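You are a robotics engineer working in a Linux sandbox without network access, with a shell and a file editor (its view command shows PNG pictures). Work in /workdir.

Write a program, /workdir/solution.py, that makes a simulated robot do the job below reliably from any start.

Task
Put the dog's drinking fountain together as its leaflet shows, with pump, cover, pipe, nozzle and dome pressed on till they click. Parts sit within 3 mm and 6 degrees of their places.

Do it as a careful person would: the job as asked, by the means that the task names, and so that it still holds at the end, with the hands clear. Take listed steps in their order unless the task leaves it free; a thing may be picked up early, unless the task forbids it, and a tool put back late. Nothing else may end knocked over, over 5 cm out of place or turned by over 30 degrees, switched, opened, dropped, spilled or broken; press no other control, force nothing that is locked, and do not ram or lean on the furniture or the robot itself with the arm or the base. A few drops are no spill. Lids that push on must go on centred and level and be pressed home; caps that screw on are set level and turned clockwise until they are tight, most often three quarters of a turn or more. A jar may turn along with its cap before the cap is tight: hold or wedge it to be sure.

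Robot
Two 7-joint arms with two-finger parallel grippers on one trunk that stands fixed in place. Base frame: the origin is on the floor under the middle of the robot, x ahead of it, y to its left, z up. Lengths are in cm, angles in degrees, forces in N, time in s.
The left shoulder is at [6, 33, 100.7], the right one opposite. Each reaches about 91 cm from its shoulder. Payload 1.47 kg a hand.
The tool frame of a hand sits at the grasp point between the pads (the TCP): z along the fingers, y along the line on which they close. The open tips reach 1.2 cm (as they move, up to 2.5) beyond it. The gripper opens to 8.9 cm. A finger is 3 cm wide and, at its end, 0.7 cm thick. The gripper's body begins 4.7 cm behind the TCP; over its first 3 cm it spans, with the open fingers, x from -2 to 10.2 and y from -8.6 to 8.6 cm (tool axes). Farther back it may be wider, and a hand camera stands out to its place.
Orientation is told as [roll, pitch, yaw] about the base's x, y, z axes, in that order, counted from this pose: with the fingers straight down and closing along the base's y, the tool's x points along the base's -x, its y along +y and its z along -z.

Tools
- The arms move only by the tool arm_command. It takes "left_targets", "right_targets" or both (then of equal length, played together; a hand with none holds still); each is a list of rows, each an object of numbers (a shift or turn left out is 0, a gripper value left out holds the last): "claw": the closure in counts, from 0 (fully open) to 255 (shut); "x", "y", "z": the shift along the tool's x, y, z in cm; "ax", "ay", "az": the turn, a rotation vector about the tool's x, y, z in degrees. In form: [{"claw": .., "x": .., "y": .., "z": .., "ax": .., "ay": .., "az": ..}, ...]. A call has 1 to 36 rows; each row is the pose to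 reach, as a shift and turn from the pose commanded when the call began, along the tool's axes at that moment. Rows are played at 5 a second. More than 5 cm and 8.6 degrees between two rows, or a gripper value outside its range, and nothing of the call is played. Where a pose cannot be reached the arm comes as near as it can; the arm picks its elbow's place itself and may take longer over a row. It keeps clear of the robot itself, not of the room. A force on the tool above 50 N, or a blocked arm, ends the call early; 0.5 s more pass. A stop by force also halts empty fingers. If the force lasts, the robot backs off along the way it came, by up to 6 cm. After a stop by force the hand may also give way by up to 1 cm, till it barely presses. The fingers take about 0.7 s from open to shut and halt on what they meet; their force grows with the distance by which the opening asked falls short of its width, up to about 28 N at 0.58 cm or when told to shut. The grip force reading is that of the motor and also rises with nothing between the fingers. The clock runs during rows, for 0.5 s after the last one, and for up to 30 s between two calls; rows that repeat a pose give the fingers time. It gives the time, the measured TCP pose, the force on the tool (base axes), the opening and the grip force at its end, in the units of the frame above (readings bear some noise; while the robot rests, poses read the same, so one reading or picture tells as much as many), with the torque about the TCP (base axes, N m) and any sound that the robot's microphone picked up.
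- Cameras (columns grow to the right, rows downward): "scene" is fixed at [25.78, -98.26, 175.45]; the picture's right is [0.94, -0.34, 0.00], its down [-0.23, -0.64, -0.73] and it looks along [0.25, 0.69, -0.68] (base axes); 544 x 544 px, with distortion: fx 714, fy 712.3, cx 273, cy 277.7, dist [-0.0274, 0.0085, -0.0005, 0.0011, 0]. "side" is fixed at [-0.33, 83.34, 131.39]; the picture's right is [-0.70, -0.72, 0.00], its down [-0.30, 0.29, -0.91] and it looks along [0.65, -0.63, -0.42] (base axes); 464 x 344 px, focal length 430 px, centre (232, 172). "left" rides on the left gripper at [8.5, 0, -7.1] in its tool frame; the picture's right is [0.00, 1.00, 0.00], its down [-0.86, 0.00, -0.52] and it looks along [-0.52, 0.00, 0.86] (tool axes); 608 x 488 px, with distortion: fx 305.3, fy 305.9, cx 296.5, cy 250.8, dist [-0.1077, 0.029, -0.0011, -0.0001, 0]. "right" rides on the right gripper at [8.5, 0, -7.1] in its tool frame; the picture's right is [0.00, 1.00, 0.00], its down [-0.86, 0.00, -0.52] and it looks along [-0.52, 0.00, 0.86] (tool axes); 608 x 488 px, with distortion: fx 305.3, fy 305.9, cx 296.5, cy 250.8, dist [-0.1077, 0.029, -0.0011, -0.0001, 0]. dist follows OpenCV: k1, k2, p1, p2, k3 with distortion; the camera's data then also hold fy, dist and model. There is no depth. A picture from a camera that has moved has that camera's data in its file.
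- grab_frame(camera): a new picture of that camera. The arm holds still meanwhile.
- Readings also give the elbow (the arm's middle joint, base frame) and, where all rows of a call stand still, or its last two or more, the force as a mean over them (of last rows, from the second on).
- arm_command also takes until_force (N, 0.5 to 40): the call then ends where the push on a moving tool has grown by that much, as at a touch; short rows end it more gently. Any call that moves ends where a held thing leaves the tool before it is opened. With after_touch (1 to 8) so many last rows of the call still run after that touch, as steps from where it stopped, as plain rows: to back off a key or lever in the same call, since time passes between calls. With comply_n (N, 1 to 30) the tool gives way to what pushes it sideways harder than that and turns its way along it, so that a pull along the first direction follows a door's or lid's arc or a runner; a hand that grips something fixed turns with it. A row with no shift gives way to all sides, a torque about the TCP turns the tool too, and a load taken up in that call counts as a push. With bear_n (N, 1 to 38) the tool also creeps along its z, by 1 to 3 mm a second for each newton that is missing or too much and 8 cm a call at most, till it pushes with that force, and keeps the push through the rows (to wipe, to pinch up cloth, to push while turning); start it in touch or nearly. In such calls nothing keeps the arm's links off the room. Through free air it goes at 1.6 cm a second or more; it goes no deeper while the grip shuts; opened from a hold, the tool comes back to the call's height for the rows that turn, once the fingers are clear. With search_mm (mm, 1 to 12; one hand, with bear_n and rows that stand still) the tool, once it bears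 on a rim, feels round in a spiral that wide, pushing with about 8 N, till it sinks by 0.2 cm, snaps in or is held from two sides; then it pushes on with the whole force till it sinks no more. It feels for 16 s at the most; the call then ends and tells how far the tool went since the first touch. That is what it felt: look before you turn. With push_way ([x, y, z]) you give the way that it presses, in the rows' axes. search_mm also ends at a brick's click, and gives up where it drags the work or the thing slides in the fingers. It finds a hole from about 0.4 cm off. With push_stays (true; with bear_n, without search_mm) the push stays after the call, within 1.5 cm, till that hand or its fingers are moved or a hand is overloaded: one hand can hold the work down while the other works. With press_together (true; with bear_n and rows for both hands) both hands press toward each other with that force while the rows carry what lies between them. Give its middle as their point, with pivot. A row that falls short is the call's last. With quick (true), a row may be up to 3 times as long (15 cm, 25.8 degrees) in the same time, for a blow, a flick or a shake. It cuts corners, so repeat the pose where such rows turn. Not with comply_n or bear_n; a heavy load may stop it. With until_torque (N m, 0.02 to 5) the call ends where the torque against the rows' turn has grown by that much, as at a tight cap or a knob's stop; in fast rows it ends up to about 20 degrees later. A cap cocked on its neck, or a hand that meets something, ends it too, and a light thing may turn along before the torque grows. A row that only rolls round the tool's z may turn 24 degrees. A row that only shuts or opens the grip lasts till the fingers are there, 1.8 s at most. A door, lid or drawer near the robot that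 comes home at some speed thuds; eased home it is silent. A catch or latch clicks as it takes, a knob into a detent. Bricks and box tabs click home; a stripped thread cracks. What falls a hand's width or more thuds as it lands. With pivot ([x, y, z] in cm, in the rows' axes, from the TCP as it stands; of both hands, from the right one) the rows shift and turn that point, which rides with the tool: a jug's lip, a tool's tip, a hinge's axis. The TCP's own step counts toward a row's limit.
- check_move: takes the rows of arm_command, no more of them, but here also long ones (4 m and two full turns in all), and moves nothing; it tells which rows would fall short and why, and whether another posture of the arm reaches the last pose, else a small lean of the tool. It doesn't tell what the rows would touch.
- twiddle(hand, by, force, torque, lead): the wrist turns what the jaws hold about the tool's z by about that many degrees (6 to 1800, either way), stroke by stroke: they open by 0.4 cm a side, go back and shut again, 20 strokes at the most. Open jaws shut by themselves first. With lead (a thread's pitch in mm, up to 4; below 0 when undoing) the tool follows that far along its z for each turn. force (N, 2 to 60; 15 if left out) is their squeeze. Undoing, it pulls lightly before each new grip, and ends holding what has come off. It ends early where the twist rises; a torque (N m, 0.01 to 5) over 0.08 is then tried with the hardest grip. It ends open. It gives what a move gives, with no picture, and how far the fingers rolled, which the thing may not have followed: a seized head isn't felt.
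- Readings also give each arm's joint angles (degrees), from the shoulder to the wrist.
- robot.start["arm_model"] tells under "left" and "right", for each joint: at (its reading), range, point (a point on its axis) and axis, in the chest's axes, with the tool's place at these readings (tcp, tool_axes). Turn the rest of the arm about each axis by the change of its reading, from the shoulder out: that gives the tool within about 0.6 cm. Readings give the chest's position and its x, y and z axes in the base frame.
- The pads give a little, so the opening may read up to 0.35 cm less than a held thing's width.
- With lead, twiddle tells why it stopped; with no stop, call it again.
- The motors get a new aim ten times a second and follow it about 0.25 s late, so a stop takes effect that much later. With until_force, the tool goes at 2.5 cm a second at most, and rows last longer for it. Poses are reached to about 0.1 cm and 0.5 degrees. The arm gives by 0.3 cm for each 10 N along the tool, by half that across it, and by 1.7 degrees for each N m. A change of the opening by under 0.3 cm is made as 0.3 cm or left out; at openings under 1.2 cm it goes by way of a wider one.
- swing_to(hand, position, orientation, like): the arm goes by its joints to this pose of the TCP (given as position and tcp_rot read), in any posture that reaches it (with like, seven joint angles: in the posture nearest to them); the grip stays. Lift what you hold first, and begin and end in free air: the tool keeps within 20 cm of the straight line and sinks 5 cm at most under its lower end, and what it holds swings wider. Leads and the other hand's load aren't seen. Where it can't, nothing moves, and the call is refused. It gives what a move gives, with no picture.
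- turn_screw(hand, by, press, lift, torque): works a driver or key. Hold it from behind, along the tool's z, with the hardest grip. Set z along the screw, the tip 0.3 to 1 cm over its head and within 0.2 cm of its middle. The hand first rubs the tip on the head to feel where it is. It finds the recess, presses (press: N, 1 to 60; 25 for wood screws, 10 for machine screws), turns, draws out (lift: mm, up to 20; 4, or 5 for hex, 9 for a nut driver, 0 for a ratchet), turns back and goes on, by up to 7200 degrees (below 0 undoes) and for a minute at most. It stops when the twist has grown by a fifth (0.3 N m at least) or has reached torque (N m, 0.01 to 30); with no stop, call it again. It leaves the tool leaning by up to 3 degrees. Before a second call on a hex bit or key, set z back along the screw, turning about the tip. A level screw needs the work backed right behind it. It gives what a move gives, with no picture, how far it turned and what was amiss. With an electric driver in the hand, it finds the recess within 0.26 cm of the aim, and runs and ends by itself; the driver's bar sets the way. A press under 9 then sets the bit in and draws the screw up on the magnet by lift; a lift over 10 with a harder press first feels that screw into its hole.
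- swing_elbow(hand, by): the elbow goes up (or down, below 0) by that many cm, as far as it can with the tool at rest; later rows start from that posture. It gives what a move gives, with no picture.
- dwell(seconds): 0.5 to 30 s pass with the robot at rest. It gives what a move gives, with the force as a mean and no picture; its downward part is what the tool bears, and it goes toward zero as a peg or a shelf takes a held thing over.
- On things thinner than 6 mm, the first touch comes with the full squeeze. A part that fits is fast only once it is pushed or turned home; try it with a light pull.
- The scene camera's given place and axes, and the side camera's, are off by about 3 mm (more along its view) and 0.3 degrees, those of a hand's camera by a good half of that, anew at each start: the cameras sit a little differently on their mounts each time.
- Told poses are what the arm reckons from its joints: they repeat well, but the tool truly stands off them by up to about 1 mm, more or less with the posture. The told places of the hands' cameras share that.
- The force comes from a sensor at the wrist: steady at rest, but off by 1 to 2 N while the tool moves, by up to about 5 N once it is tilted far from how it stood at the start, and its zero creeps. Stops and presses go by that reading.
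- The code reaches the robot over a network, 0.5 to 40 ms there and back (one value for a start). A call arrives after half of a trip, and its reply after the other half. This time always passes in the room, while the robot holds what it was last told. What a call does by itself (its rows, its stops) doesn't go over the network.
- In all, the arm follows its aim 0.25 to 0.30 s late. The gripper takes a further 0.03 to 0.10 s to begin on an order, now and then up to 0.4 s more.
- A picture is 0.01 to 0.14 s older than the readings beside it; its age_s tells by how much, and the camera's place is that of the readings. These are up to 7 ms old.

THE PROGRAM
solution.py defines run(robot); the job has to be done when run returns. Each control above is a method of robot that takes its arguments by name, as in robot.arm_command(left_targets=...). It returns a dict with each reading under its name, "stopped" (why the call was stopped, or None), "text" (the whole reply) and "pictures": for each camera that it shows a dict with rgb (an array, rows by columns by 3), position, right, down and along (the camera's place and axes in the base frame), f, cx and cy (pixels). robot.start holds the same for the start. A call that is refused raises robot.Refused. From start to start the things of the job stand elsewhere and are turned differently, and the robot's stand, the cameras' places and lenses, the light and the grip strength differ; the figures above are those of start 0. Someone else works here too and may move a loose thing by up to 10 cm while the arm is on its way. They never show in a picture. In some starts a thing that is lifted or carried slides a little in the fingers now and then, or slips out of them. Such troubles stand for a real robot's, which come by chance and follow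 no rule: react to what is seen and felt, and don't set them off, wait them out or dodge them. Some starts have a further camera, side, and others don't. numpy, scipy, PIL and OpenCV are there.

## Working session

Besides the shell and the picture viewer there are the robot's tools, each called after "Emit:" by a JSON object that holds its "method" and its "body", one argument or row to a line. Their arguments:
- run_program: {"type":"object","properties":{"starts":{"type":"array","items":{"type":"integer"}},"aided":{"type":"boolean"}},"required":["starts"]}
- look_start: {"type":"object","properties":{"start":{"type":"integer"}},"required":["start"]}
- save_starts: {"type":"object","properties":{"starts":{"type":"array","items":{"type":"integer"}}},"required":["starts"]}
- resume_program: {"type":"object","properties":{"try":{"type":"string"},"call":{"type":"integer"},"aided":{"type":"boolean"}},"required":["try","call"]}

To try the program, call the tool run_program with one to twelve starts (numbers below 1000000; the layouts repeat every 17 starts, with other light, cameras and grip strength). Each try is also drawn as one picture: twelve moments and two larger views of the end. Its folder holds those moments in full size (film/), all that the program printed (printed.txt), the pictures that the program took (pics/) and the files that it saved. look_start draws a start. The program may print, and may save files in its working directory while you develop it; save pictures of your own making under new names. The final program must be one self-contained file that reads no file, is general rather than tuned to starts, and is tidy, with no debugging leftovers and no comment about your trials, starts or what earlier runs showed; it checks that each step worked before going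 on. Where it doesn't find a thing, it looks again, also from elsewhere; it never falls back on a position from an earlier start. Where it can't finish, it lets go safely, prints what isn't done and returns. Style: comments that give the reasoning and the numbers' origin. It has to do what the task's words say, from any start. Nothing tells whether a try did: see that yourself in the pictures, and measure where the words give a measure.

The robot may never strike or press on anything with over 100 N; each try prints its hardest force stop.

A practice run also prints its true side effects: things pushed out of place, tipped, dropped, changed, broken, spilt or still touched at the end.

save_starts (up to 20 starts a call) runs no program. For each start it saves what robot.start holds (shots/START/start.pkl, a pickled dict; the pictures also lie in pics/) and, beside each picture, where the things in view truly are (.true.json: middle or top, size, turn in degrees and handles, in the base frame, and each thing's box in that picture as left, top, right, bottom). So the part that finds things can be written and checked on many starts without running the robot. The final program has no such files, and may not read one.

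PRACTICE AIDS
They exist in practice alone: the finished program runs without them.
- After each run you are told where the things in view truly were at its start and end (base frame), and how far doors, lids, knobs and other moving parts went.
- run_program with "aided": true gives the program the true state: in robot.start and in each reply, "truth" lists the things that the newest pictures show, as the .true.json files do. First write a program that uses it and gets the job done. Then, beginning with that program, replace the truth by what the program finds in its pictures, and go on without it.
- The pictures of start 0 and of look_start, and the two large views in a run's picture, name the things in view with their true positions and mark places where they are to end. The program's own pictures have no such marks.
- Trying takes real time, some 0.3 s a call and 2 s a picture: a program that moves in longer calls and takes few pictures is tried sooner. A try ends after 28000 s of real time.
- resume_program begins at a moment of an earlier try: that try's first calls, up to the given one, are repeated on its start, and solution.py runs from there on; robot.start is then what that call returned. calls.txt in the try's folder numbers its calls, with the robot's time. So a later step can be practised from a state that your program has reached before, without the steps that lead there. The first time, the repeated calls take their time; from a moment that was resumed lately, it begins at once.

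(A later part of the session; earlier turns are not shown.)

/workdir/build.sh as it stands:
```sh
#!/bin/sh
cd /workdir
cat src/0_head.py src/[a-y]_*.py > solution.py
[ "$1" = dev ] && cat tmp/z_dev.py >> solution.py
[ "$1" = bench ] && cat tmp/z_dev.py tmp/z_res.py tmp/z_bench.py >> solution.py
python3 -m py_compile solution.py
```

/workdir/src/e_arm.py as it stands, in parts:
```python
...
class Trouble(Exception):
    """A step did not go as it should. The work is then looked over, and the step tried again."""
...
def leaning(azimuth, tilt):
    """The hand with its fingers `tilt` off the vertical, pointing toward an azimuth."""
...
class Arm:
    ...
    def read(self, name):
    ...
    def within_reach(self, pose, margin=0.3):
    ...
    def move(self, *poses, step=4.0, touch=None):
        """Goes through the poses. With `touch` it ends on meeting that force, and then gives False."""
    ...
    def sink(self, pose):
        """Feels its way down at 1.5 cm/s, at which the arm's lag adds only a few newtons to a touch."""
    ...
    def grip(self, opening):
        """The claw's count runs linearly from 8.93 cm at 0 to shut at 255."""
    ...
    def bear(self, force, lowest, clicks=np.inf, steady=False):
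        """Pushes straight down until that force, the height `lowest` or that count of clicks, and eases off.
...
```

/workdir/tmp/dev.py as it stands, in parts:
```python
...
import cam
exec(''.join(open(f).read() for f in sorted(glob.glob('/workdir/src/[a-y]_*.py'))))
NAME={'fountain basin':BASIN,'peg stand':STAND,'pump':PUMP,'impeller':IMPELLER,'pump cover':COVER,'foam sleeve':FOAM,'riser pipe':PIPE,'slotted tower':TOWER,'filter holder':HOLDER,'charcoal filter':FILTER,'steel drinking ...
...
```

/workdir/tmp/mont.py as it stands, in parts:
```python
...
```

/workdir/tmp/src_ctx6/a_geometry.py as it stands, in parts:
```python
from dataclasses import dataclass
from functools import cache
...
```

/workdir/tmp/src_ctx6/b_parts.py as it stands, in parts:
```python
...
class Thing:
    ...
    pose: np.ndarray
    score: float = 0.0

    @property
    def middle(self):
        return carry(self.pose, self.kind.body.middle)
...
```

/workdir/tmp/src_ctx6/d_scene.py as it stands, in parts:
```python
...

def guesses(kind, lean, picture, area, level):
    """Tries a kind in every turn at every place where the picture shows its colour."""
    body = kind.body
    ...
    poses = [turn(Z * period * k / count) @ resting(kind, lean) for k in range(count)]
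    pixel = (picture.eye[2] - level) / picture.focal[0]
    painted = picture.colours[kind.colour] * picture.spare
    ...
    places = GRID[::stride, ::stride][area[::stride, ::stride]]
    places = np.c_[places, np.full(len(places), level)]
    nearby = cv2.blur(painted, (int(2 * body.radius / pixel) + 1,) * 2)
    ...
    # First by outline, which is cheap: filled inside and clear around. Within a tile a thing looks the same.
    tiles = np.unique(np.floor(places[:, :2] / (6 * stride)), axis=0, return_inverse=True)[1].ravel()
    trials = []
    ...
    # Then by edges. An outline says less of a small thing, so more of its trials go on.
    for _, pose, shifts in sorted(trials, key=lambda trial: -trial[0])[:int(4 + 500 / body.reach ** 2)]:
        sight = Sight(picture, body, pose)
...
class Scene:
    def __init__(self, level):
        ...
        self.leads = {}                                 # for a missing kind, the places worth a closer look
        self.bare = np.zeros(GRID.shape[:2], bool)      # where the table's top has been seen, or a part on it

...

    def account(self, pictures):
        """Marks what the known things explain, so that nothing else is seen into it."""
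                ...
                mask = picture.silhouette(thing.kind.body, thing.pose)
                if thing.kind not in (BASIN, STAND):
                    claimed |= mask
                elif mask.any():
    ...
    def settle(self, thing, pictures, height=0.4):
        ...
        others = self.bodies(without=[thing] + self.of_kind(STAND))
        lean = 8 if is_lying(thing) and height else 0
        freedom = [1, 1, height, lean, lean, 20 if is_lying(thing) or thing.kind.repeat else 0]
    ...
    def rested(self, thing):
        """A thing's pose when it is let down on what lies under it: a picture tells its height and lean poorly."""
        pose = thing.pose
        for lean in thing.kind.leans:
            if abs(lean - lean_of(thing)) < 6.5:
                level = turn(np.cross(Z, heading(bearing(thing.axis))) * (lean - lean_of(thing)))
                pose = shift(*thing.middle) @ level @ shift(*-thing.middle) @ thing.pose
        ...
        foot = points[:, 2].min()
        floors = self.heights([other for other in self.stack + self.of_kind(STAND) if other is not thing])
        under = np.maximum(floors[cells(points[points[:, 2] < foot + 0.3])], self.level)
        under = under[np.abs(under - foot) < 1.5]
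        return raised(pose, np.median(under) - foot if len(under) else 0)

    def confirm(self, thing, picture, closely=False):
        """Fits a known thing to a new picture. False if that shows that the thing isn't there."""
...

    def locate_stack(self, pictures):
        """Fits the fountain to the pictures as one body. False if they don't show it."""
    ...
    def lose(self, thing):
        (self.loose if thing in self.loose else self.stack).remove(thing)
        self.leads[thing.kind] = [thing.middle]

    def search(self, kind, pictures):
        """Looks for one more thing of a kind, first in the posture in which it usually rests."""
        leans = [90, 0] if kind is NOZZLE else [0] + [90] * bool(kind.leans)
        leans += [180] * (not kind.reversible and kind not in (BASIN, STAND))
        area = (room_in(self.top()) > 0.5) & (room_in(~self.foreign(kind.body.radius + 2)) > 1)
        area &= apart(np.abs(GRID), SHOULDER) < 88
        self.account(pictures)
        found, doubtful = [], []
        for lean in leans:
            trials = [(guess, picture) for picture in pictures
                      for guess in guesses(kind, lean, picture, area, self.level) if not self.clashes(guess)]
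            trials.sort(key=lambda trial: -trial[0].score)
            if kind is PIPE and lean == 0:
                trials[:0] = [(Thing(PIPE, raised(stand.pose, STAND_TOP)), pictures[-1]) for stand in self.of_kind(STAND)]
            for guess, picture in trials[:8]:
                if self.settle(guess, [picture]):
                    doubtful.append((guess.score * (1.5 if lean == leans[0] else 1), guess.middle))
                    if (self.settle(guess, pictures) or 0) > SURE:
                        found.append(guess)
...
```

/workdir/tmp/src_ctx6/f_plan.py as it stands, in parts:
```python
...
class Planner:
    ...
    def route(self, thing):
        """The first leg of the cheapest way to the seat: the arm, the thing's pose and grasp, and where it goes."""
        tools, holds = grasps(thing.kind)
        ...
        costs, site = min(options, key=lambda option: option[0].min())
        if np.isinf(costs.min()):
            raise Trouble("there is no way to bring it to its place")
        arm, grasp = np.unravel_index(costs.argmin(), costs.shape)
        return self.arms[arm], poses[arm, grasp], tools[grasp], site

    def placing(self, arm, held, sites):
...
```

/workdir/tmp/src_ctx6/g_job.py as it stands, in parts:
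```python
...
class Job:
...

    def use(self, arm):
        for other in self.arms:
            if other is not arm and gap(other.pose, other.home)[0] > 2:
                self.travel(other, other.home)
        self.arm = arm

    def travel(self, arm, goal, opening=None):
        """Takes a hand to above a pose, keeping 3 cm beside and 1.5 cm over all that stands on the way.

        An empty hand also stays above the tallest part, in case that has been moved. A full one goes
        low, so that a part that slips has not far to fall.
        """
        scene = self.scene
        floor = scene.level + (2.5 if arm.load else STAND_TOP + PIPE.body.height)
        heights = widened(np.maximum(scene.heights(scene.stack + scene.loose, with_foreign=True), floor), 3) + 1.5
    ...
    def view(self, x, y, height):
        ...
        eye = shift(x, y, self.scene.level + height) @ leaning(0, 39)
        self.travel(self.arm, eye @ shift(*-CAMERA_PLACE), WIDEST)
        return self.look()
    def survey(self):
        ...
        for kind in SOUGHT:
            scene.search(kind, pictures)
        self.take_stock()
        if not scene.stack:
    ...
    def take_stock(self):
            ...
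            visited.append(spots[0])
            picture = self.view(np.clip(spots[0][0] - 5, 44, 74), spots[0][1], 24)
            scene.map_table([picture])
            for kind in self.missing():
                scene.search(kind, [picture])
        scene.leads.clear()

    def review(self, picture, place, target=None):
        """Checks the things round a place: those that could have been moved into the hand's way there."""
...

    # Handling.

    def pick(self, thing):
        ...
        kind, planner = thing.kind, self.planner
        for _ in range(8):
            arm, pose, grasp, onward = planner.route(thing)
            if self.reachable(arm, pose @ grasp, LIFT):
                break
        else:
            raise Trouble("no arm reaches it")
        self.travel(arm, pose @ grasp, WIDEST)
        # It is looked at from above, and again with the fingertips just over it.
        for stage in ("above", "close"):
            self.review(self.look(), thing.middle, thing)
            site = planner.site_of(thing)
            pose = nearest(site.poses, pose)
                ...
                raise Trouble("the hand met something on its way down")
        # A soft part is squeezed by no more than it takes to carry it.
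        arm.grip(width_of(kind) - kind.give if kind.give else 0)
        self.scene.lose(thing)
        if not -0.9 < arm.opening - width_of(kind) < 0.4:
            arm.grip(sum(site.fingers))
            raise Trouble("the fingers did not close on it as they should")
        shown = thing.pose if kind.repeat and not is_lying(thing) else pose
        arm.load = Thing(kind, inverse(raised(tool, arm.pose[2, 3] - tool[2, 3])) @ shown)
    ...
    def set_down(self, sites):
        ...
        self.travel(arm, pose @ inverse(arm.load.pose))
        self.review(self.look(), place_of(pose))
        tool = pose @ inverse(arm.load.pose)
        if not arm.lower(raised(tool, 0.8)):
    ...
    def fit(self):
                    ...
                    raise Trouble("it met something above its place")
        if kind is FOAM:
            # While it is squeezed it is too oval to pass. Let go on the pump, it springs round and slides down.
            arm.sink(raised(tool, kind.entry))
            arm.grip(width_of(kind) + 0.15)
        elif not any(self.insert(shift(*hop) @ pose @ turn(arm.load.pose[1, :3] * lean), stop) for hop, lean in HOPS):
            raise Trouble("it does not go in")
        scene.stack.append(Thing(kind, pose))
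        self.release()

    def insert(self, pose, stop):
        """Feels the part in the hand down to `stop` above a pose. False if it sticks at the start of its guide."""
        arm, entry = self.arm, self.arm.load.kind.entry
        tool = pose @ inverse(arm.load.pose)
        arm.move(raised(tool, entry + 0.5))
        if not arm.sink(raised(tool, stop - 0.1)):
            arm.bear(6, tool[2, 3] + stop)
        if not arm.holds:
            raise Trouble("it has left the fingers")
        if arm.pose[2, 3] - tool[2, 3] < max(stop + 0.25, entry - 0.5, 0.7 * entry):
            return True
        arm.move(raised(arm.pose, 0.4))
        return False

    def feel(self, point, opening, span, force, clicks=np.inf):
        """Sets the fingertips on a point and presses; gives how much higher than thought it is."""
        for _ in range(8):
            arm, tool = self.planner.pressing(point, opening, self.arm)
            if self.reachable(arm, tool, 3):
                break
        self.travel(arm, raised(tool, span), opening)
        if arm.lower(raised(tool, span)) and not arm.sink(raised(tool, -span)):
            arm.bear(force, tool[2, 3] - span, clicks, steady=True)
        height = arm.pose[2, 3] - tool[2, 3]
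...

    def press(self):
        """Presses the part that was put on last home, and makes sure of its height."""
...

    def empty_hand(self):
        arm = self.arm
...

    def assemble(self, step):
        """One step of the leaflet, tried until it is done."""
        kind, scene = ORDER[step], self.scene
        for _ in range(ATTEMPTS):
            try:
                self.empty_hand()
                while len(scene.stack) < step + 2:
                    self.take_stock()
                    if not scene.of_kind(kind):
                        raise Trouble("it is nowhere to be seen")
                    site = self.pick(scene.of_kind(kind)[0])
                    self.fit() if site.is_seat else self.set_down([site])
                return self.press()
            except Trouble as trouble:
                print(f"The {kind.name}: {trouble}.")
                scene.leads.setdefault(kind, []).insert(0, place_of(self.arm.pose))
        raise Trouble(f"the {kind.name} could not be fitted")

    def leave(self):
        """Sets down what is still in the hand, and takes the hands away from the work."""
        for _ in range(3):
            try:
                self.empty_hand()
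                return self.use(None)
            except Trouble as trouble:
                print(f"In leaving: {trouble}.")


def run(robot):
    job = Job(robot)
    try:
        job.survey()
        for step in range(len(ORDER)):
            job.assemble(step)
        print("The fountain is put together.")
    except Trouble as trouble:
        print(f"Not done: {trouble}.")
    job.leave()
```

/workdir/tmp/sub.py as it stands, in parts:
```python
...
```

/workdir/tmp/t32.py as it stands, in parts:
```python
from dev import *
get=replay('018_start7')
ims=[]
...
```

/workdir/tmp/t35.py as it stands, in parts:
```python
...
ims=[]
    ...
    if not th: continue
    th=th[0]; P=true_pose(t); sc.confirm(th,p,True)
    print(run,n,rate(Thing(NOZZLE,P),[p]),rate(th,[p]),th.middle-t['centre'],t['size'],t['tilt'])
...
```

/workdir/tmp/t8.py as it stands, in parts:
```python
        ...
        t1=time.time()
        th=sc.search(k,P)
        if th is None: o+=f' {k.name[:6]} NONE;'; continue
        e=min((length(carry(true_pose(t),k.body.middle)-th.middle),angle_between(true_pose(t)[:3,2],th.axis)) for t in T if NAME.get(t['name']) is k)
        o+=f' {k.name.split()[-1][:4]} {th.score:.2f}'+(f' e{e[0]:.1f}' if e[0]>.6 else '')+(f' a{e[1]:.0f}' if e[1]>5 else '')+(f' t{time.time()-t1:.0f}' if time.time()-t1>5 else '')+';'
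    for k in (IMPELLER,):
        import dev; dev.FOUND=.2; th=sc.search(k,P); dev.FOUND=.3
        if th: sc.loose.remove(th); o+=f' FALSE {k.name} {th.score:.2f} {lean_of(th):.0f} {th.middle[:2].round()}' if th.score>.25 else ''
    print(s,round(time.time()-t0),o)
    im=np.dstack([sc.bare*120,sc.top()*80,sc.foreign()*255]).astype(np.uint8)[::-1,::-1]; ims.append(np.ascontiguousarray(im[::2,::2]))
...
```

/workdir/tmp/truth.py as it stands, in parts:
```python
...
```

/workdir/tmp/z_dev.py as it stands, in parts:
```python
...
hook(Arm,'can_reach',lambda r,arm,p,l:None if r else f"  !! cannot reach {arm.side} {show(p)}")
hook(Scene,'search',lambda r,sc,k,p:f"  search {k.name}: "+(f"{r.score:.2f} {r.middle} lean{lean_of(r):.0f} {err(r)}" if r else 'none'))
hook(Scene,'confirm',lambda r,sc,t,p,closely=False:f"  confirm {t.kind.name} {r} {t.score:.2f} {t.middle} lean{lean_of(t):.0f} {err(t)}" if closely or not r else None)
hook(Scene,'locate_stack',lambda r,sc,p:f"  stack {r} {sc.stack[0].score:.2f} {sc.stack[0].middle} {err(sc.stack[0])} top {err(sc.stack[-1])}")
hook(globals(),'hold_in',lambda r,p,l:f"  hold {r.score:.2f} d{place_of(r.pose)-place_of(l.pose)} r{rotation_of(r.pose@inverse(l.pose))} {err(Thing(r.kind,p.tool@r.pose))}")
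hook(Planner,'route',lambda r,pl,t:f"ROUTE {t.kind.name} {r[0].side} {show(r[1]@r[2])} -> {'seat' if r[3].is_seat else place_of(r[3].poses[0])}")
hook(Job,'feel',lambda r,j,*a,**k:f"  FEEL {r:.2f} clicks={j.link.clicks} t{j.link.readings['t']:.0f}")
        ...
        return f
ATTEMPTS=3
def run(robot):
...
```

View /workdir/tmp/o.png

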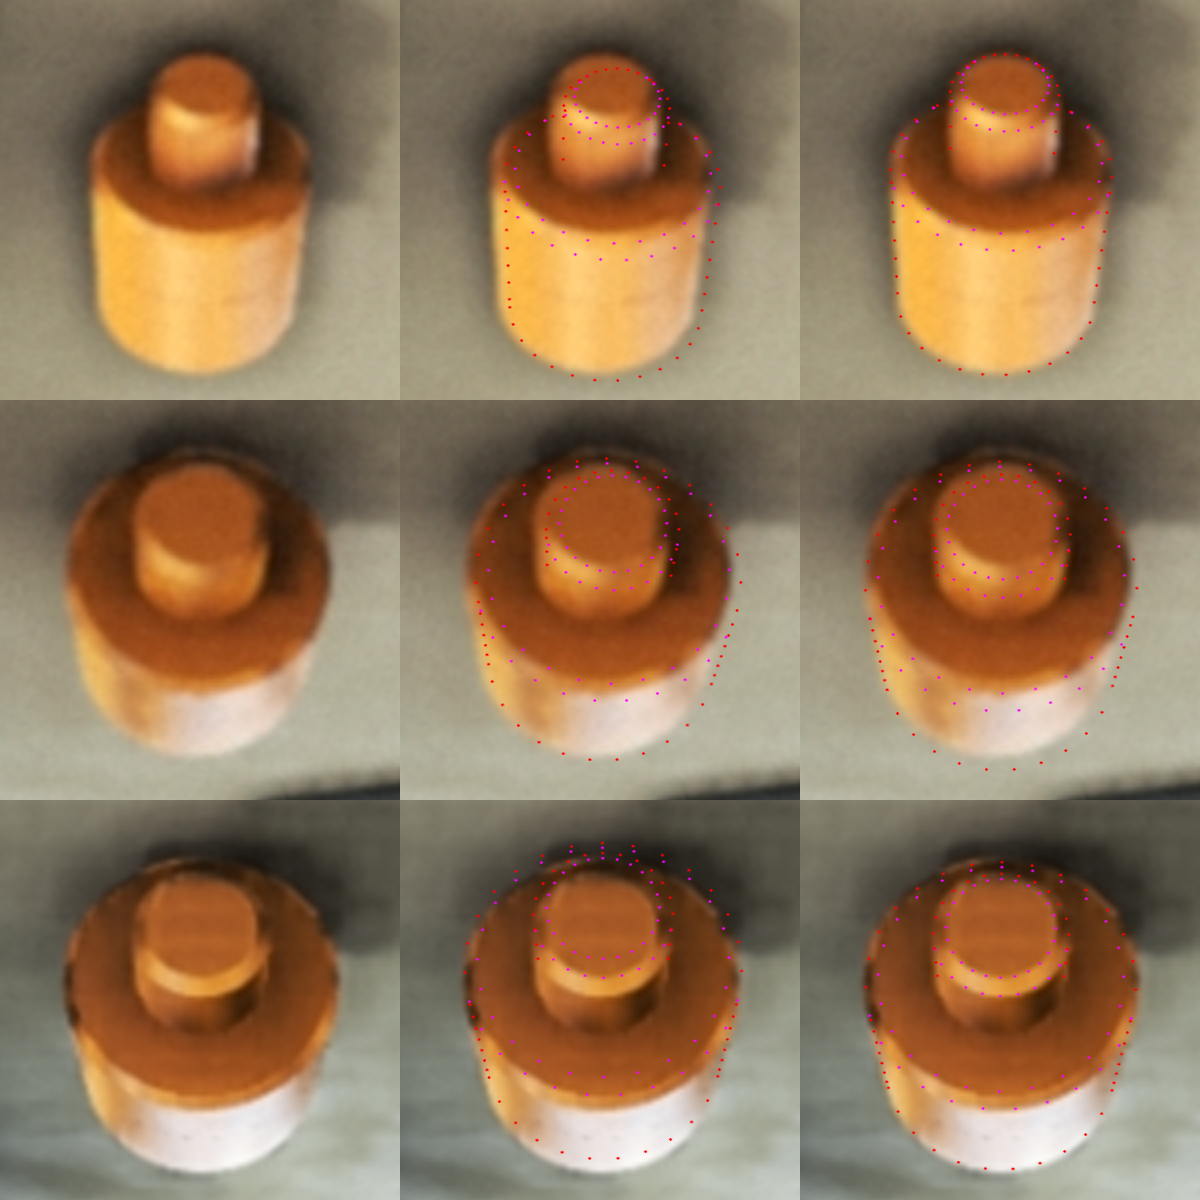

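```bash
cd /workdir; cat > tmp/ed.py <<'E'
from sub import *
# ---- parts
sub('b','''    score: float = 0.0

''','''    score: float = 0.0
    perched: bool = False   # it has stuck above its seat, at a height that was felt

''')
# ---- scene
sub('d','''def guesses(kind, lean, picture, area, level):
    """Tries a kind in every turn at every place where the picture shows its colour."""''',
'''def guesses(kind, lean, picture, area, floors, patience):
    """Tries a kind in every turn at every place where the picture shows its colour."""''')
sub('d','pixel = (picture.eye[2] - level) / picture.focal[0]','pixel = (picture.eye[2] - floors.min()) / picture.focal[0]')
sub('d','np.full(len(places), level)]','floors[cells(places)]]')
sub('d','''    tiles = np.unique(np.floor(places[:, :2] / (6 * stride)), axis=0''','''    tiles = np.unique(np.floor((places - floors.min() * Z) / (6 * stride)), axis=0''')
sub('d','[:int(4 + 500 / body.reach ** 2)]','[:int(patience * (4 + 500 / body.reach ** 2))]')
sub('d','''        self.bare = np.zeros''','''        self.doubted = []                               # what was thought to be there, and did not bear that out
        self.bare = np.zeros''')
sub('d','''    def account(self, pictures):''','''    def floors(self, without=None):
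        """The height of what a part could rest on."""
        return np.maximum(self.heights([t for t in self.stack + self.of_kind(STAND) if t is not without]), self.level)

    def account(self, pictures):''')
sub('d','''                if thing.kind not in (BASIN, STAND):
''','''                if not (thing.kind is STAND or thing in self.stack and thing.kind.body.radius > 5):
''')
sub('d','lean = 8 if is_lying(thing) and height else 0','lean = 8 if (is_lying(thing) or thing.perched) and height else 0')
sub('d','''        pose = thing.pose
        for lean in thing.kind.leans:''','''        pose = thing.pose
        if thing.perched:
            return pose
        for lean in thing.kind.leans:''')
sub('d','''        floors = self.heights([other for other in self.stack + self.of_kind(STAND) if other is not thing])
        under = np.maximum(floors[cells(points[points[:, 2] < foot + 0.3])], self.level)
''','''        under = self.floors(without=thing)[cells(points[points[:, 2] < foot + 0.3])]
''')
cut('d','    def confirm(','    def locate_stack','''    def shows_gap(self, thing, picture):
        """Whether the table shows where a thing should be. Blur and rough placing account for an eighth of it."""
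        skin = facing_skin(picture, thing.kind.body, thing.pose)
        pixels = picture.project(skin[picture.shows(skin, self.bodies(without=[thing] + self.of_kind(STAND)))])
        return picture.sample(picture.colours["table"], pixels).sum() > 4 + 0.2 * len(pixels)

    def confirm(self, thing, picture):
        """Fits a known thing to a new picture. False if that shows that the thing isn't there."""
        kind, first, trials = thing.kind, thing.pose, []
        poses = [first]
        if is_lying(thing):
            # From afar the two ends of a small thing look alike, and so do its ways of leaning.
            spot = shift(*thing.middle[:2], carry(first, kind.body.corners)[:, 2].min())
            poses += [spot @ turn(Z * (bearing(thing.axis) + half)) @ resting(kind, lean)
                      for half in (0, 180)[:2 - kind.reversible] for lean in (65, *kind.leans)]
        for thing.pose in poses:
            pose = self.rested(thing)
            others = self.bodies(without=[thing] + self.of_kind(STAND))
            thing.pose = align([(kind.body, pose)], [picture], lattice(1.0, 0.12, X, Y), others) @ pose
            if is_lying(thing) or thing.perched:
                self.settle(thing, [picture], height=0.2)
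            thing.pose = self.rested(thing)
            trials.append((self.settle(thing, [picture], height=0), thing.pose))
        score, pose = max(trials, key=lambda trial: trial[0] or 0)
        thing.score, thing.pose = score or 0, pose if score and score > FAIR else first
        return score > FAIR if score is not None else not self.shows_gap(thing, picture)

    def sift(self, picture, target=None):
        """Gives up the loose things that a picture shows to have left, and seeks them in it. Gives those things."""
        gone = [thing for thing in self.loose
                if (thing is target or self.shows_gap(thing, picture)) and not self.confirm(thing, picture)]
        for thing in gone:
            self.doubt(thing)
        for thing in gone:
            self.search(thing.kind, [picture])
        return gone

''')
sub('d','''        self.leads[thing.kind] = [thing.middle]
''','''        self.leads[thing.kind] = [thing.middle]

    def doubt(self, thing):
        self.lose(thing)
        self.doubted.append(thing)

    def bar_for(self, thing):
        """The score that a find needs: more where the like of it has let the hand down before."""
        return SURE + 0.15 * any(old.kind is thing.kind and apart(old.middle, thing.middle) < 2 for old in self.doubted)
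''')
sub('d','leans = [90, 0] if kind is NOZZLE else [0] + [90] * bool(kind.leans)','leans = [*kind.leans, 0] if kind is NOZZLE else [0, *kind.leans]')
sub('d','''        found, doubtful = [], []
''','''        found, doubtful, floors = [], [], widened(self.floors(), kind.body.reach / 4)
''')
sub('d','''                      for guess in guesses(kind, lean, picture, area, self.level) if not self.clashes(guess)]''',
'''                      for guess in guesses(kind, lean, picture, area, floors, 6 / len(pictures))
                      if not self.clashes(guess)]''')
sub('d','if (self.settle(guess, pictures) or 0) > SURE:','if (self.settle(guess, pictures) or 0) > self.bar_for(guess):')

# ---- job
cut('g','    def use(','    def travel','''    def use(self, arm):
        """Parks the other arm. An empty arm that is wound up is also unwound, at home where there is room for it."""
        for each in sorted(self.arms, key=lambda each: each is arm):
            unwind = each.is_wound_up and not each.load
            if (unwind or each is not arm) and gap(each.pose, each.home)[0] > 2:
                self.travel(each, each.home)
            if unwind and each.is_wound_up:
                with suppress(Trouble):
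                    each.unwind()
        self.arm = arm or self.arm

''')
sub('a','from dataclasses import','from contextlib import suppress\nfrom dataclasses import')
sub('g','''        An empty hand also stays above the tallest part, in case that has been moved. A full one goes
        low, so that a part that slips has not far to fall.''','''        An empty hand also stays above the tallest part, in case that has been moved. A full one only stays
        above the basin's rim, so that a part that slips has not far to fall.''')
sub('g','(2.5 if arm.load else','(BASIN.body.height if arm.load else')
sub('g','self.travel(self.arm, eye @ shift(*-CAMERA_PLACE), WIDEST)','self.travel(self.arm, self.arm.within_reach(eye @ shift(*-CAMERA_PLACE), margin=5), WIDEST)')
sub('g','''            picture = self.view(np.clip(spots[0][0] - 5, 44, 74), spots[0][1], 24)
            scene.map_table([picture])
            for kind in self.missing():
                scene.search(kind, [picture])
''','''            with suppress(Trouble):
                picture = self.view(np.clip(spots[0][0] - 5, 44, 74), spots[0][1], 24)
                scene.map_table([picture])
                for kind in self.missing():
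                    scene.search(kind, [picture])
''')
cut('g','    def review(','    # Handling','''    def review(self, target=None):
        """Makes sure, before the hand goes down, that all in its sight is still where it was."""
        scene, picture = self.scene, self.look()
        gone = scene.sift(picture, target) + scene.stack[:scene.shows_gap(scene.stack[0], picture)]
        if gone:
            raise Trouble(f"the {gone[0].kind.name} is no longer where it was")

    def look_round(self, place):
        """After a trouble: finds the fountain again, and sees what has moved round it and round a place."""
        scene = self.scene
        for spot in (scene.stack[0].middle, place):
            picture = self.view(np.clip(spot[0] - 6, 44, 74), spot[1], 34)
            if spot is not place:
                scene.locate_stack([picture])
            scene.sift(picture)

''')
sub('g','''            self.review(self.look(), thing.middle, thing)
''','''            self.review(thing)
''')
sub('g','''        self.review(self.look(), place_of(pose))
''','''        self.review()
''')
sub('g','''        for _ in range(8):
            arm, pose, grasp, onward = planner.route(thing)
            if self.reachable(arm, pose @ grasp, LIFT):
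                break
        else:
            raise Trouble("no arm reaches it")
''','''        for _ in range(8):
            route = planner.route(thing)
            if not route or self.reachable(route[0], route[1] @ route[2], LIFT):
                break
        if not route:
            # It may have been seen wrongly, so it is sought anew.
            self.scene.doubt(thing)
            raise Trouble("there is no way to bring it to its place")
        arm, pose, grasp, onward = route
''')
sub('f','''        if np.isinf(costs.min()):
            raise Trouble("there is no way to bring it to its place")
        arm, grasp = np.unravel_index(costs.argmin(), costs.shape)
        return self.arms[arm], poses[arm, grasp], tools[grasp], site
''','''        arm, grasp = np.unravel_index(costs.argmin(), costs.shape)
        return (self.arms[arm], poses[arm, grasp], tools[grasp], site) if np.isfinite(costs.min()) else None
''')
sub('f','"""The first leg of the cheapest way to the seat: the arm, the thing\'s pose and grasp, and where it goes."""','"""The first leg of the cheapest way to the seat, if any: the arm, the thing\'s pose and grasp, and where to."""')
sub('g','''        # A soft part is squeezed by no more than it takes to carry it.
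        arm.grip(width_of(kind) - kind.give if kind.give else 0)
        self.scene.lose(thing)
        if not -0.9 < arm.opening - width_of(kind) < 0.4:
            arm.grip(sum(site.fingers))
            raise Trouble("the fingers did not close on it as they should")
''','''        # A soft part is squeezed by no more than it takes to carry it: about 3 N.
        arm.grip(width_of(kind) - 1.6 * kind.give if kind.give else 0)
        if not -0.7 - kind.give < arm.opening - width_of(kind) < 0.4:
            self.scene.doubt(thing)
            arm.grip(sum(site.fingers))
            raise Trouble("the fingers did not close on it as they should")
        self.scene.lose(thing)
''')
cut('g','        if kind is FOAM:\n            # While','    def feel(','''        try:
            if kind is FOAM:
                # While it is squeezed it is too oval to pass. Let go on the pump, it springs round and slides down.
                arm.sink(raised(tool, kind.entry))
                arm.grip(width_of(kind) + 0.15)
            elif not any(self.insert(shift(*hop) @ pose @ turn(arm.load.pose[1, :3] * lean), stop) for hop, lean in HOPS):
                raise Trouble("it does not go in")
        except Trouble:
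            # What leaves the fingers right over its seat may well drop into it. The press will tell.
            if arm.holds:
                raise
        scene.stack.append(Thing(kind, pose))
        self.release()

    def insert(self, pose, stop):
        """Feels the part in the hand down to `stop` above a pose. False if it sticks at the start of its guide."""
        arm, kind, clicks = self.arm, self.arm.load.kind, self.link.clicks
        tool = pose @ inverse(arm.load.pose)
        arm.move(raised(tool, kind.entry + 0.5))
        if not arm.sink(raised(tool, stop - 0.1)):
            arm.bear(13 if kind is NOZZLE else 6, tool[2, 3] + stop, clicks + 1)
        if kind is NOZZLE and self.link.clicks == clicks:
            # Its short bore wedges on the pipe, and forced from there it would end up aslant.
            arm.rock(carry(arm.pose @ arm.load.pose, kind.entry / 2 * Z))
        if not arm.holds:
            raise Trouble("it has left the fingers")
        if self.link.clicks > clicks or arm.pose[2, 3] - tool[2, 3] < max(stop + 0.25, kind.entry - 0.5, 0.7 * kind.entry):
            return True
        arm.move(raised(arm.pose, 0.4))
        return False

''')
cut('g','    def press(','    def empty_hand','''    def unclicked(self):
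        return sum(thing.kind.clicks for thing in self.scene.stack) - self.link.clicks

    def press(self):
        """Presses the part that was put on last home. A push fit proves that by its click, another by its height."""
        thing = self.scene.stack[-1]
        kind = thing.kind
        opening, point = kind.face
        for _ in range(3):
            if kind.clicks and self.unclicked() <= 0:
                return
            # The push fits all lie in one line, so a press on the last also fastens any that has sprung loose.
            # The robot itself stops at 50 N.
            force, clicks = (44, self.link.clicks + self.unclicked()) if kind.clicks else (5, np.inf)
            height = self.feel(carry(thing.pose, point), opening, kind.entry / 2 + 0.3, force, clicks)
            if height < -0.35 - kind.give or height < 0.3 and not kind.clicks:
                break
        if kind.clicks and self.unclicked() <= 0 or -0.35 - kind.give <= height < 0.3:
            return
        self.scene.lose(thing)
        if height > 0:
            self.scene.loose.insert(0, Thing(kind, raised(thing.pose, height), perched=True))
        raise Trouble(f"its top is {height:+.1f} cm off")

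''')
cut('g','    def assemble(',None,'''    def assemble(self, step):
        """One step of the leaflet, tried until it is done."""
        kind, scene, troubled = ORDER[step], self.scene, None
        for _ in range(ATTEMPTS):
            try:
                self.empty_hand()
                if troubled is not None:
                    with suppress(Trouble):
                        self.look_round(troubled)
                while len(scene.stack) < step + 2:
                    self.take_stock()
                    if not scene.of_kind(kind):
                        raise Trouble("it is nowhere to be seen")
                    site = self.pick(scene.of_kind(kind)[0])
                    self.fit() if site.is_seat else self.set_down([site])
                return self.press()
            except Trouble as trouble:
                print(f"The {kind.name}: {trouble}.")
                troubled = place_of(self.arm.pose)
                scene.leads.setdefault(kind, []).insert(0, troubled)
        raise Trouble(f"the {kind.name} could not be fitted")

    def leave(self):
        """Sets down what is still in the hand, if need be right where it is, and takes the hands away from the work."""
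        for last_resort in (False, False, True):
            try:
                if last_resort and self.arm.holds:
                    self.arm.sink(lowered_to(self.scene.level, self.arm.pose, self.arm.opening))
                    self.release()
                self.empty_hand()
                return self.use(None)
            except Trouble as trouble:
                print(f"In leaving: {trouble}.")


def run(robot):
    job = Job(robot)
    try:
        job.survey()
        for step in range(len(ORDER)):
            job.assemble(step)
        if job.unclicked() > 0:
            raise Trouble("all parts are in place, but not every push fit has been heard to click")
        print("The fountain is put together.")
    except Trouble as trouble:
        print(f"Not done: {trouble}.")
    job.leave()
''')
# ---- dev hooks
z='/workdir/tmp/z_dev.py'
sub(z,'''hook(Scene,'confirm',lambda r,sc,t,p,closely=False:f"  confirm {t.kind.name} {r} {t.score:.2f} {t.middle} lean{lean_of(t):.0f} {err(t)}" if closely or not r else None)''','''hook(Scene,'confirm',lambda r,sc,t,p:f"  confirm {t.kind.name} {r} {t.score:.2f} {t.middle} lean{lean_of(t):.0f} {err(t)}")
hook(Arm,'unwind',lambda r,arm:f"  UNWIND {arm.side} {arm.read('joint angles').round()}")
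hook(Arm,'rock',lambda r,arm,c:f"  ROCKED z{arm.pose[2,3]:.2f} clicks {arm.link.clicks}")''')
sub(z,'''lambda r,pl,t:f"ROUTE {t.kind.name}''','''lambda r,pl,t:r and f"ROUTE {t.kind.name}''')
sub(z,'ATTEMPTS=3','ATTEMPTS=4')
open(z,'a').write('''
def report(job,tag):
    job.arm.picture(); T=DEV['truth']; b=[t for t in T if t['name']=='fountain basin']; o=''
    for th in job.scene.stack[1:]:
        c=[t for t in T if NAME.get(t['name']) is th.kind]
        if c and b:
            t=min(c,key=lambda t:length(np.array(t['centre'])-th.middle)); want=th.middle-job.scene.stack[0].middle+b[0]['centre']; d=np.array(t['centre'])-want; a=min(t['tilt'],180-t['tilt'])
            if np.abs(d).max()>0.15 or a>1 or th.kind in (NOZZLE,DOME): o+=f" {th.kind.name.split()[-1]}{d.round(1)}/{a}"
    print(f"The {tag}:{o} clicks {job.link.clicks}")
_press=Job.press
def _p(s):
    _press(s)
    if s.scene.stack[-1].kind in (NOZZLE,DOME): report(s,'check')
Job.press=_p
''')
E
(cd tmp; python3 ed.py); sed -i 's/sc.confirm(th,p,True)/sc.confirm(th,p)/' tmp/t35.py; ./build.sh dev; cat > tmp/t33.py <<'E'
from dev import *
import time
get=replay('018_start7')
sc=Scene(74.0); sc.map_table([get(k)[0] for k in range(1,7)])
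for e in get.L[6:10]:
    for k,q in e['stack']+e['loose']: sc.bare|=room_in(~cover(carry(q,KINDS[k].body.corners)))<1
for n in (18,19,22,23,27):
    p,s2,l,T=get(n); sc.stack,sc.loose,sc.level=s2.stack,s2.loose,s2.level; t0=time.time()
    print([t.kind.name for t in sc.stack[:1]+sc.loose if sc.shows_gap(t,p)])
    g=sc.search(PIPE,[p]); print(n,g and (g.middle,g.score,lean_of(g)),time.time()-t0)
    if g and n==19:
        D=pickle.load(open(f'shots/7/start.pkl','rb')); arms=[Arm(type('L',(),dict(readings=D)),h) for h in ('left','right')]; r=Planner(arms,sc).route(g); print(r and (r[0].side,r[1]@r[2],r[3].is_seat))
E
python3 tmp/t33.py & python3 tmp/t8.py 0 3 5 8; wait
```

```text
[]
18 (array([49.16, 29.62, 75.79]), np.float64(0.8004944974607545), np.float64(100.8511255928147)) 2.8268237113952637
[]
19 (array([49.13, 29.76, 75.9 ]), np.float64(0.8935018222788975), np.float64(102.36702672605661)) 2.5847883224487305
('left', array([[ 0.89, -0.28, -0.35, 53.17],
       [-0.35, -0.93, -0.15, 29.24],
       [-0.29,  0.25, -0.92, 78.43],
       [ 0.  ,  0.  ,  0.  ,  1.  ]]), True)
[]
22 (array([49.13, 29.7 , 75.84]), np.float64(0.9215839286079222), np.float64(101.54777509843932)) 2.5008296966552734
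[]
23 None 1.138181447982788
[]
27 None 2.10139799118042Traceback (most recent call last):
  File "/workdir/tmp/t8.py", line 6, in <module>
    D=pickle.load(open(f'runs/010_start{s}/shots.pkl','rb')); P=[]; t0=time.time()
                  ~~~~^^^^^^^^^^^^^^^^^^^^^^^^^^^^^^^^^^^^^
FileNotFoundError: [Errno 2] No such file or directory: 'runs/010_start0/shots.pkl'
```

```bash
cd /workdir; ls -d runs/010_*; S=$(ls -d runs/010_* | sed 's/.*start//' | tr '\n' ' '); set -- $S; (python3 tmp/t8.py $1 $2 & python3 tmp/t8.py $3 $4; wait) 2>&1 | cut -c1-330; python3 -m pyflakes solution.py 2>&1 | head; awk 'length>125' src/*.py | wc -l
```

```text
runs/010_start1
runs/010_start10
runs/010_start11
runs/010_start12
runs/010_start13
runs/010_start2
runs/010_start3
runs/010_start4
runs/010_start5
runs/010_start6
runs/010_start7
runs/010_start9
11 92  basi 0.69; hold 0.64; plat 0.68; stan 0.53; filt 0.63; filt 0.56; towe 0.51 t8; riser  NONE; slee 0.63; dome 0.84; cove 0.63; nozz 0.56; pump 0.63; impe 0.57 e14.0 a180 t23; FALSE impeller 0.48 180 [55. 48.]
12 56  basi 0.72; filter NONE; plat 0.73; peg st NONE; filt 0.63; filt 0.62; slotte NONE; riser  NONE; slee 0.71; dome NONE; cove 0.60; nozzle NONE; pump NONE; impell NONE;
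1 87  basi 0.70 t5; hold 0.63; plat 0.69; stan 0.54; filt 0.65; filt 0.61; towe 0.72; pipe 0.35 e3.1 t6; slee 0.67; dome 0.72; cove 0.65; nozz 0.63; pump 0.67; impell NONE;
10 81  basi 0.68; hold 0.64; plat 0.70; stan 0.52 t5; filt 0.61; filt 0.55; towe 0.63; riser  NONE; slee 0.64; dome 0.80; cove 0.65; nozz 0.74; pump 0.68; impe 0.47 e14.9 a180 t20;
python3.13: No module named pyflakes
0
```

```bash
cd /workdir; sed 's#/workdir/src/#/workdir/tmp/src_ctx6/#' tmp/dev.py > tmp/devold.py; sed 's/from dev import/from devold import/; s/import dev; dev.FOUND=.2; //; s/; dev.FOUND=.3//' tmp/t8.py > tmp/t8old.py; (python3 tmp/t8old.py 1 10 & python3 tmp/t8old.py 11 12; wait) 2>&1 | cut -c1-330; python3 - <<'E'
import pickle
for s in (11,12):
    D=pickle.load(open(f'/workdir/runs/010_start{s}/shots.pkl','rb'))
    print([(d['hand'],d['tag'],d['P'].round().tolist()) for d in D if d['tag']=='survey'])
    print({t['name']:t['centre'] for d in D for t in d['truth']})
E
```

```text
11 57  basi 0.69; hold 0.64; plat 0.68; stan 0.53; filt 0.63; filt 0.56; towe 0.51; pipe 0.61; slee 0.63; dome 0.84; cove 0.63; nozz 0.56; pump 0.63; impe 0.49 e0.9 a180 t10;
12 33  basi 0.72; filter NONE; plat 0.73; peg st NONE; filt 0.63; filt 0.62; slotte NONE; riser  NONE; slee 0.71; dome NONE; cove 0.60; nozzle NONE; pump NONE; impell NONE;
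1 54  basi 0.70; hold 0.63; plat 0.69; stan 0.54; filt 0.65; filt 0.61; towe 0.72; pipe 0.53; slee 0.67; dome 0.72; cove 0.65; nozz 0.63; pump 0.67; impell NONE;
10 48  basi 0.68; hold 0.64; plat 0.70; stan 0.52 t5; filt 0.61; filt 0.55; towe 0.63; pipe 0.58; slee 0.64; dome 0.80; cove 0.65; nozz 0.74; pump 0.68; impell NONE;
[('left', 'survey', [56.0, 12.0, 105.0]), ('left', 'survey', [56.0, 38.0, 106.0]), ('right', 'survey', [56.0, -12.0, 106.0]), ('right', 'survey', [56.0, -38.0, 106.0])]
{'fountain basin': [75.8, 13.2, 77.1], 'impeller': [55.4, 48.9, 75.3], 'foam sleeve': [61.5, -26.1, 75.7], 'slotted tower': [76.0, 31.8, 78.0], 'filter holder': [70.6, 52.0, 75.5], 'charcoal filter': [73.9, -32.9, 74.9], 'steel drinking plate': [77.9, -7.9, 75.2], 'pump': [66.1, -18.5, 75.6], 'pump cover': [57.1, -15.2, 75.6], 'riser pipe': [55.4, 35.5, 79.1], 'nozzle': [51.0, 21.2, 75.3], 'splash dome': [49.1, 8.8, 75.0], 'peg stand': [55.4, 35.5, 75.9], 'fountain leaflet': [100.7, 12.8, 87.3]}
[('left', 'survey', [45.0, 36.0, 105.0]), ('left', 'survey', [45.0, 36.0, 105.0]), ('right', 'survey', [56.0, -12.0, 106.0]), ('right', 'survey', [56.0, -38.0, 105.0])]
{'fountain basin': [70.9, -4.5, 77.1], 'impeller': [50.2, 29.8, 75.3], 'foam sleeve': [59.1, -32.2, 75.7], 'slotted tower': [73.3, 35.7, 78.0], 'filter holder': [74.0, 19.2, 75.5], 'charcoal filter': [77.8, -46.9, 74.9], 'steel drinking plate': [85.4, -34.3, 75.2], 'pump': [50.8, 12.9, 75.6], 'pump cover': [65.6, -19.7, 75.6], 'riser pipe': [59.9, 20.5, 79.1], 'nozzle': [65.8, 40.5, 75.3], 'splash dome': [52.3, 39.6, 75.0], 'peg stand': [59.9, 20.5, 75.9]}
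```

```bash
cd /workdir; cat > tmp/ed.py <<'E'
from sub import *
cut('d','    def search(','        area = (room_in','''    def search(self, kind, pictures, thorough=True):
        """Looks for one more thing of a kind: in the posture in which it usually rests, and if thorough in all."""
        leans = [*kind.leans, 0] if kind is NOZZLE else [0, *kind.leans]
        leans += [180] * (not kind.reversible and kind not in (BASIN, STAND))
        # Nothing comes to rest on a peg or a rim.
        floors = widened(-widened(-self.floors(), 1.0), 1.0 + kind.body.reach / 4)
''')
sub('d','''        found, doubtful, floors = [], [], widened(self.floors(), kind.body.reach / 4)
        for lean in leans:
''','''        found, doubtful = [], []
        for lean in leans if thorough else leans[:1]:
''')
sub('d','floors, 6 / len(pictures))','floors, 6 if thorough else 1)')
sub('d','''            if kind is PIPE and lean == 0:
                trials[:0] = [(Thing(PIPE, raised(stand.pose, STAND_TOP)), pictures[-1]) for stand in self.of_kind(STAND)]
''','''            for stand in self.of_kind(STAND) if kind is PIPE and lean == 0 else ():
                trials.insert(0, (Thing(PIPE, raised(stand.pose, STAND_TOP)),
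                                  min(pictures, key=lambda picture: apart(picture.eye, stand.middle))))
''')
sub('g','''            scene.search(kind, pictures)
''','''            scene.search(kind, pictures, thorough=False)
''')
sub('/workdir/tmp/z_dev.py',"lambda r,sc,k,p:f\"  search","lambda r,sc,k,p,**o:f\"  search")
sub('/workdir/tmp/t8.py',"th=sc.search(k,P)\n        if th is None","th=sc.search(k,P,False)\n        if th is None")
cut('/workdir/tmp/t8.py',"    for k in (IMPELLER,):","    print(s,","")
E
(cd tmp; python3 ed.py); (python3 tmp/t8.py 1 10 2 3 4 & python3 tmp/t8.py 11 13 5 6 7 9; wait) 2>&1 | cut -c1-330; python3 tmp/t33.py | grep "^[0-9]"
```

```text
1 41  basi 0.70; hold 0.63; plat 0.69; stan 0.54; filt 0.65; filt 0.61; towe 0.72; pipe 0.53; slee 0.67; dome 0.72; cove 0.65; nozz 0.63; pump 0.67; impell NONE;
10 35  basi 0.68; hold 0.64; plat 0.70; stan 0.52; filt 0.61; filt 0.55; towe 0.63; pipe 0.58; slee 0.64; dome 0.80; cove 0.65; nozz 0.74; pump 0.68; impell NONE;
2 39  basi 0.70; hold 0.68; plat 0.69; stan 0.54; filt 0.60; filt 0.54; towe 0.70; pipe 0.74; slee 0.60; dome 0.84; cove 0.54; nozz 0.65; pump 0.64; impe 0.48;
3 39  basi 0.66; hold 0.65; plat 0.67; stan 0.49; filt 0.62; filt 0.56; towe 0.64; riser  NONE; slee 0.67; dome 0.67; cove 0.47; nozz 0.50; pump 0.67; impe 0.46;
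4 31  basi 0.68; hold 0.68; plat 0.63; stan 0.52; filt 0.54; filt 0.59; slotte NONE; pipe 0.65; slee 0.67; dome 0.72; cove 0.61; nozz 0.55; pump 0.62; impell NONE;
11 41  basi 0.69 t5; hold 0.64; plat 0.68; stan 0.53 t6; filt 0.63; filt 0.56; towe 0.51; pipe 0.61; slee 0.63; dome 0.84; cove 0.63; nozz 0.56; pump 0.63; impe 0.42;
13 32  basi 0.65; hold 0.72; plat 0.71; stan 0.47; filt 0.63; filt 0.57; towe 0.69; riser  NONE; slee 0.66; dome 0.60; cove 0.48; nozz 0.62; pump 0.52; impell NONE;
5 36  basi 0.66; hold 0.64; plat 0.73; stan 0.53; filt 0.54; charco NONE; towe 0.48; riser  NONE; slee 0.64; dome 0.66; cove 0.71; nozzle NONE; pump 0.73; impe 0.57;
6 35  basi 0.66; hold 0.65; plat 0.64; stan 0.53; filt 0.66; filt 0.52; towe 0.65; pipe 0.46; slee 0.62; dome 0.71; cove 0.68; nozz 0.63; pump 0.62; impell NONE;
7 31  basi 0.68; hold 0.68; plat 0.71; stan 0.53; filt 0.64; filt 0.57; towe 0.72; pipe 0.60; slee 0.67; dome 0.71; cove 0.61; nozz 0.52 e1.3 a38; pump 0.66; impe 0.49;
9 24  basi 0.71; hold 0.62; plat 0.71; stan 0.55; filt 0.72; filt 0.65; towe 0.68; pipe 0.58; slee 0.66; dome 0.80; cove 0.63; nozz 0.54; pump 0.72; impell NONE;
18 (array([49.16, 29.63, 75.75]), np.float64(0.7981637587120262), np.float64(100.34137044836174)) 1.8962774276733398
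19 (array([49.15, 29.72, 75.72]), np.float64(0.9237853388871535), np.float64(99.80762040332343)) 3.075665235519409
22 (array([49.15, 29.7 , 75.79]), np.float64(0.9302688563931228), np.float64(100.81247919758287)) 2.6807971000671387
23 None 1.1448616981506348
27 None 2.0188114643096924
```

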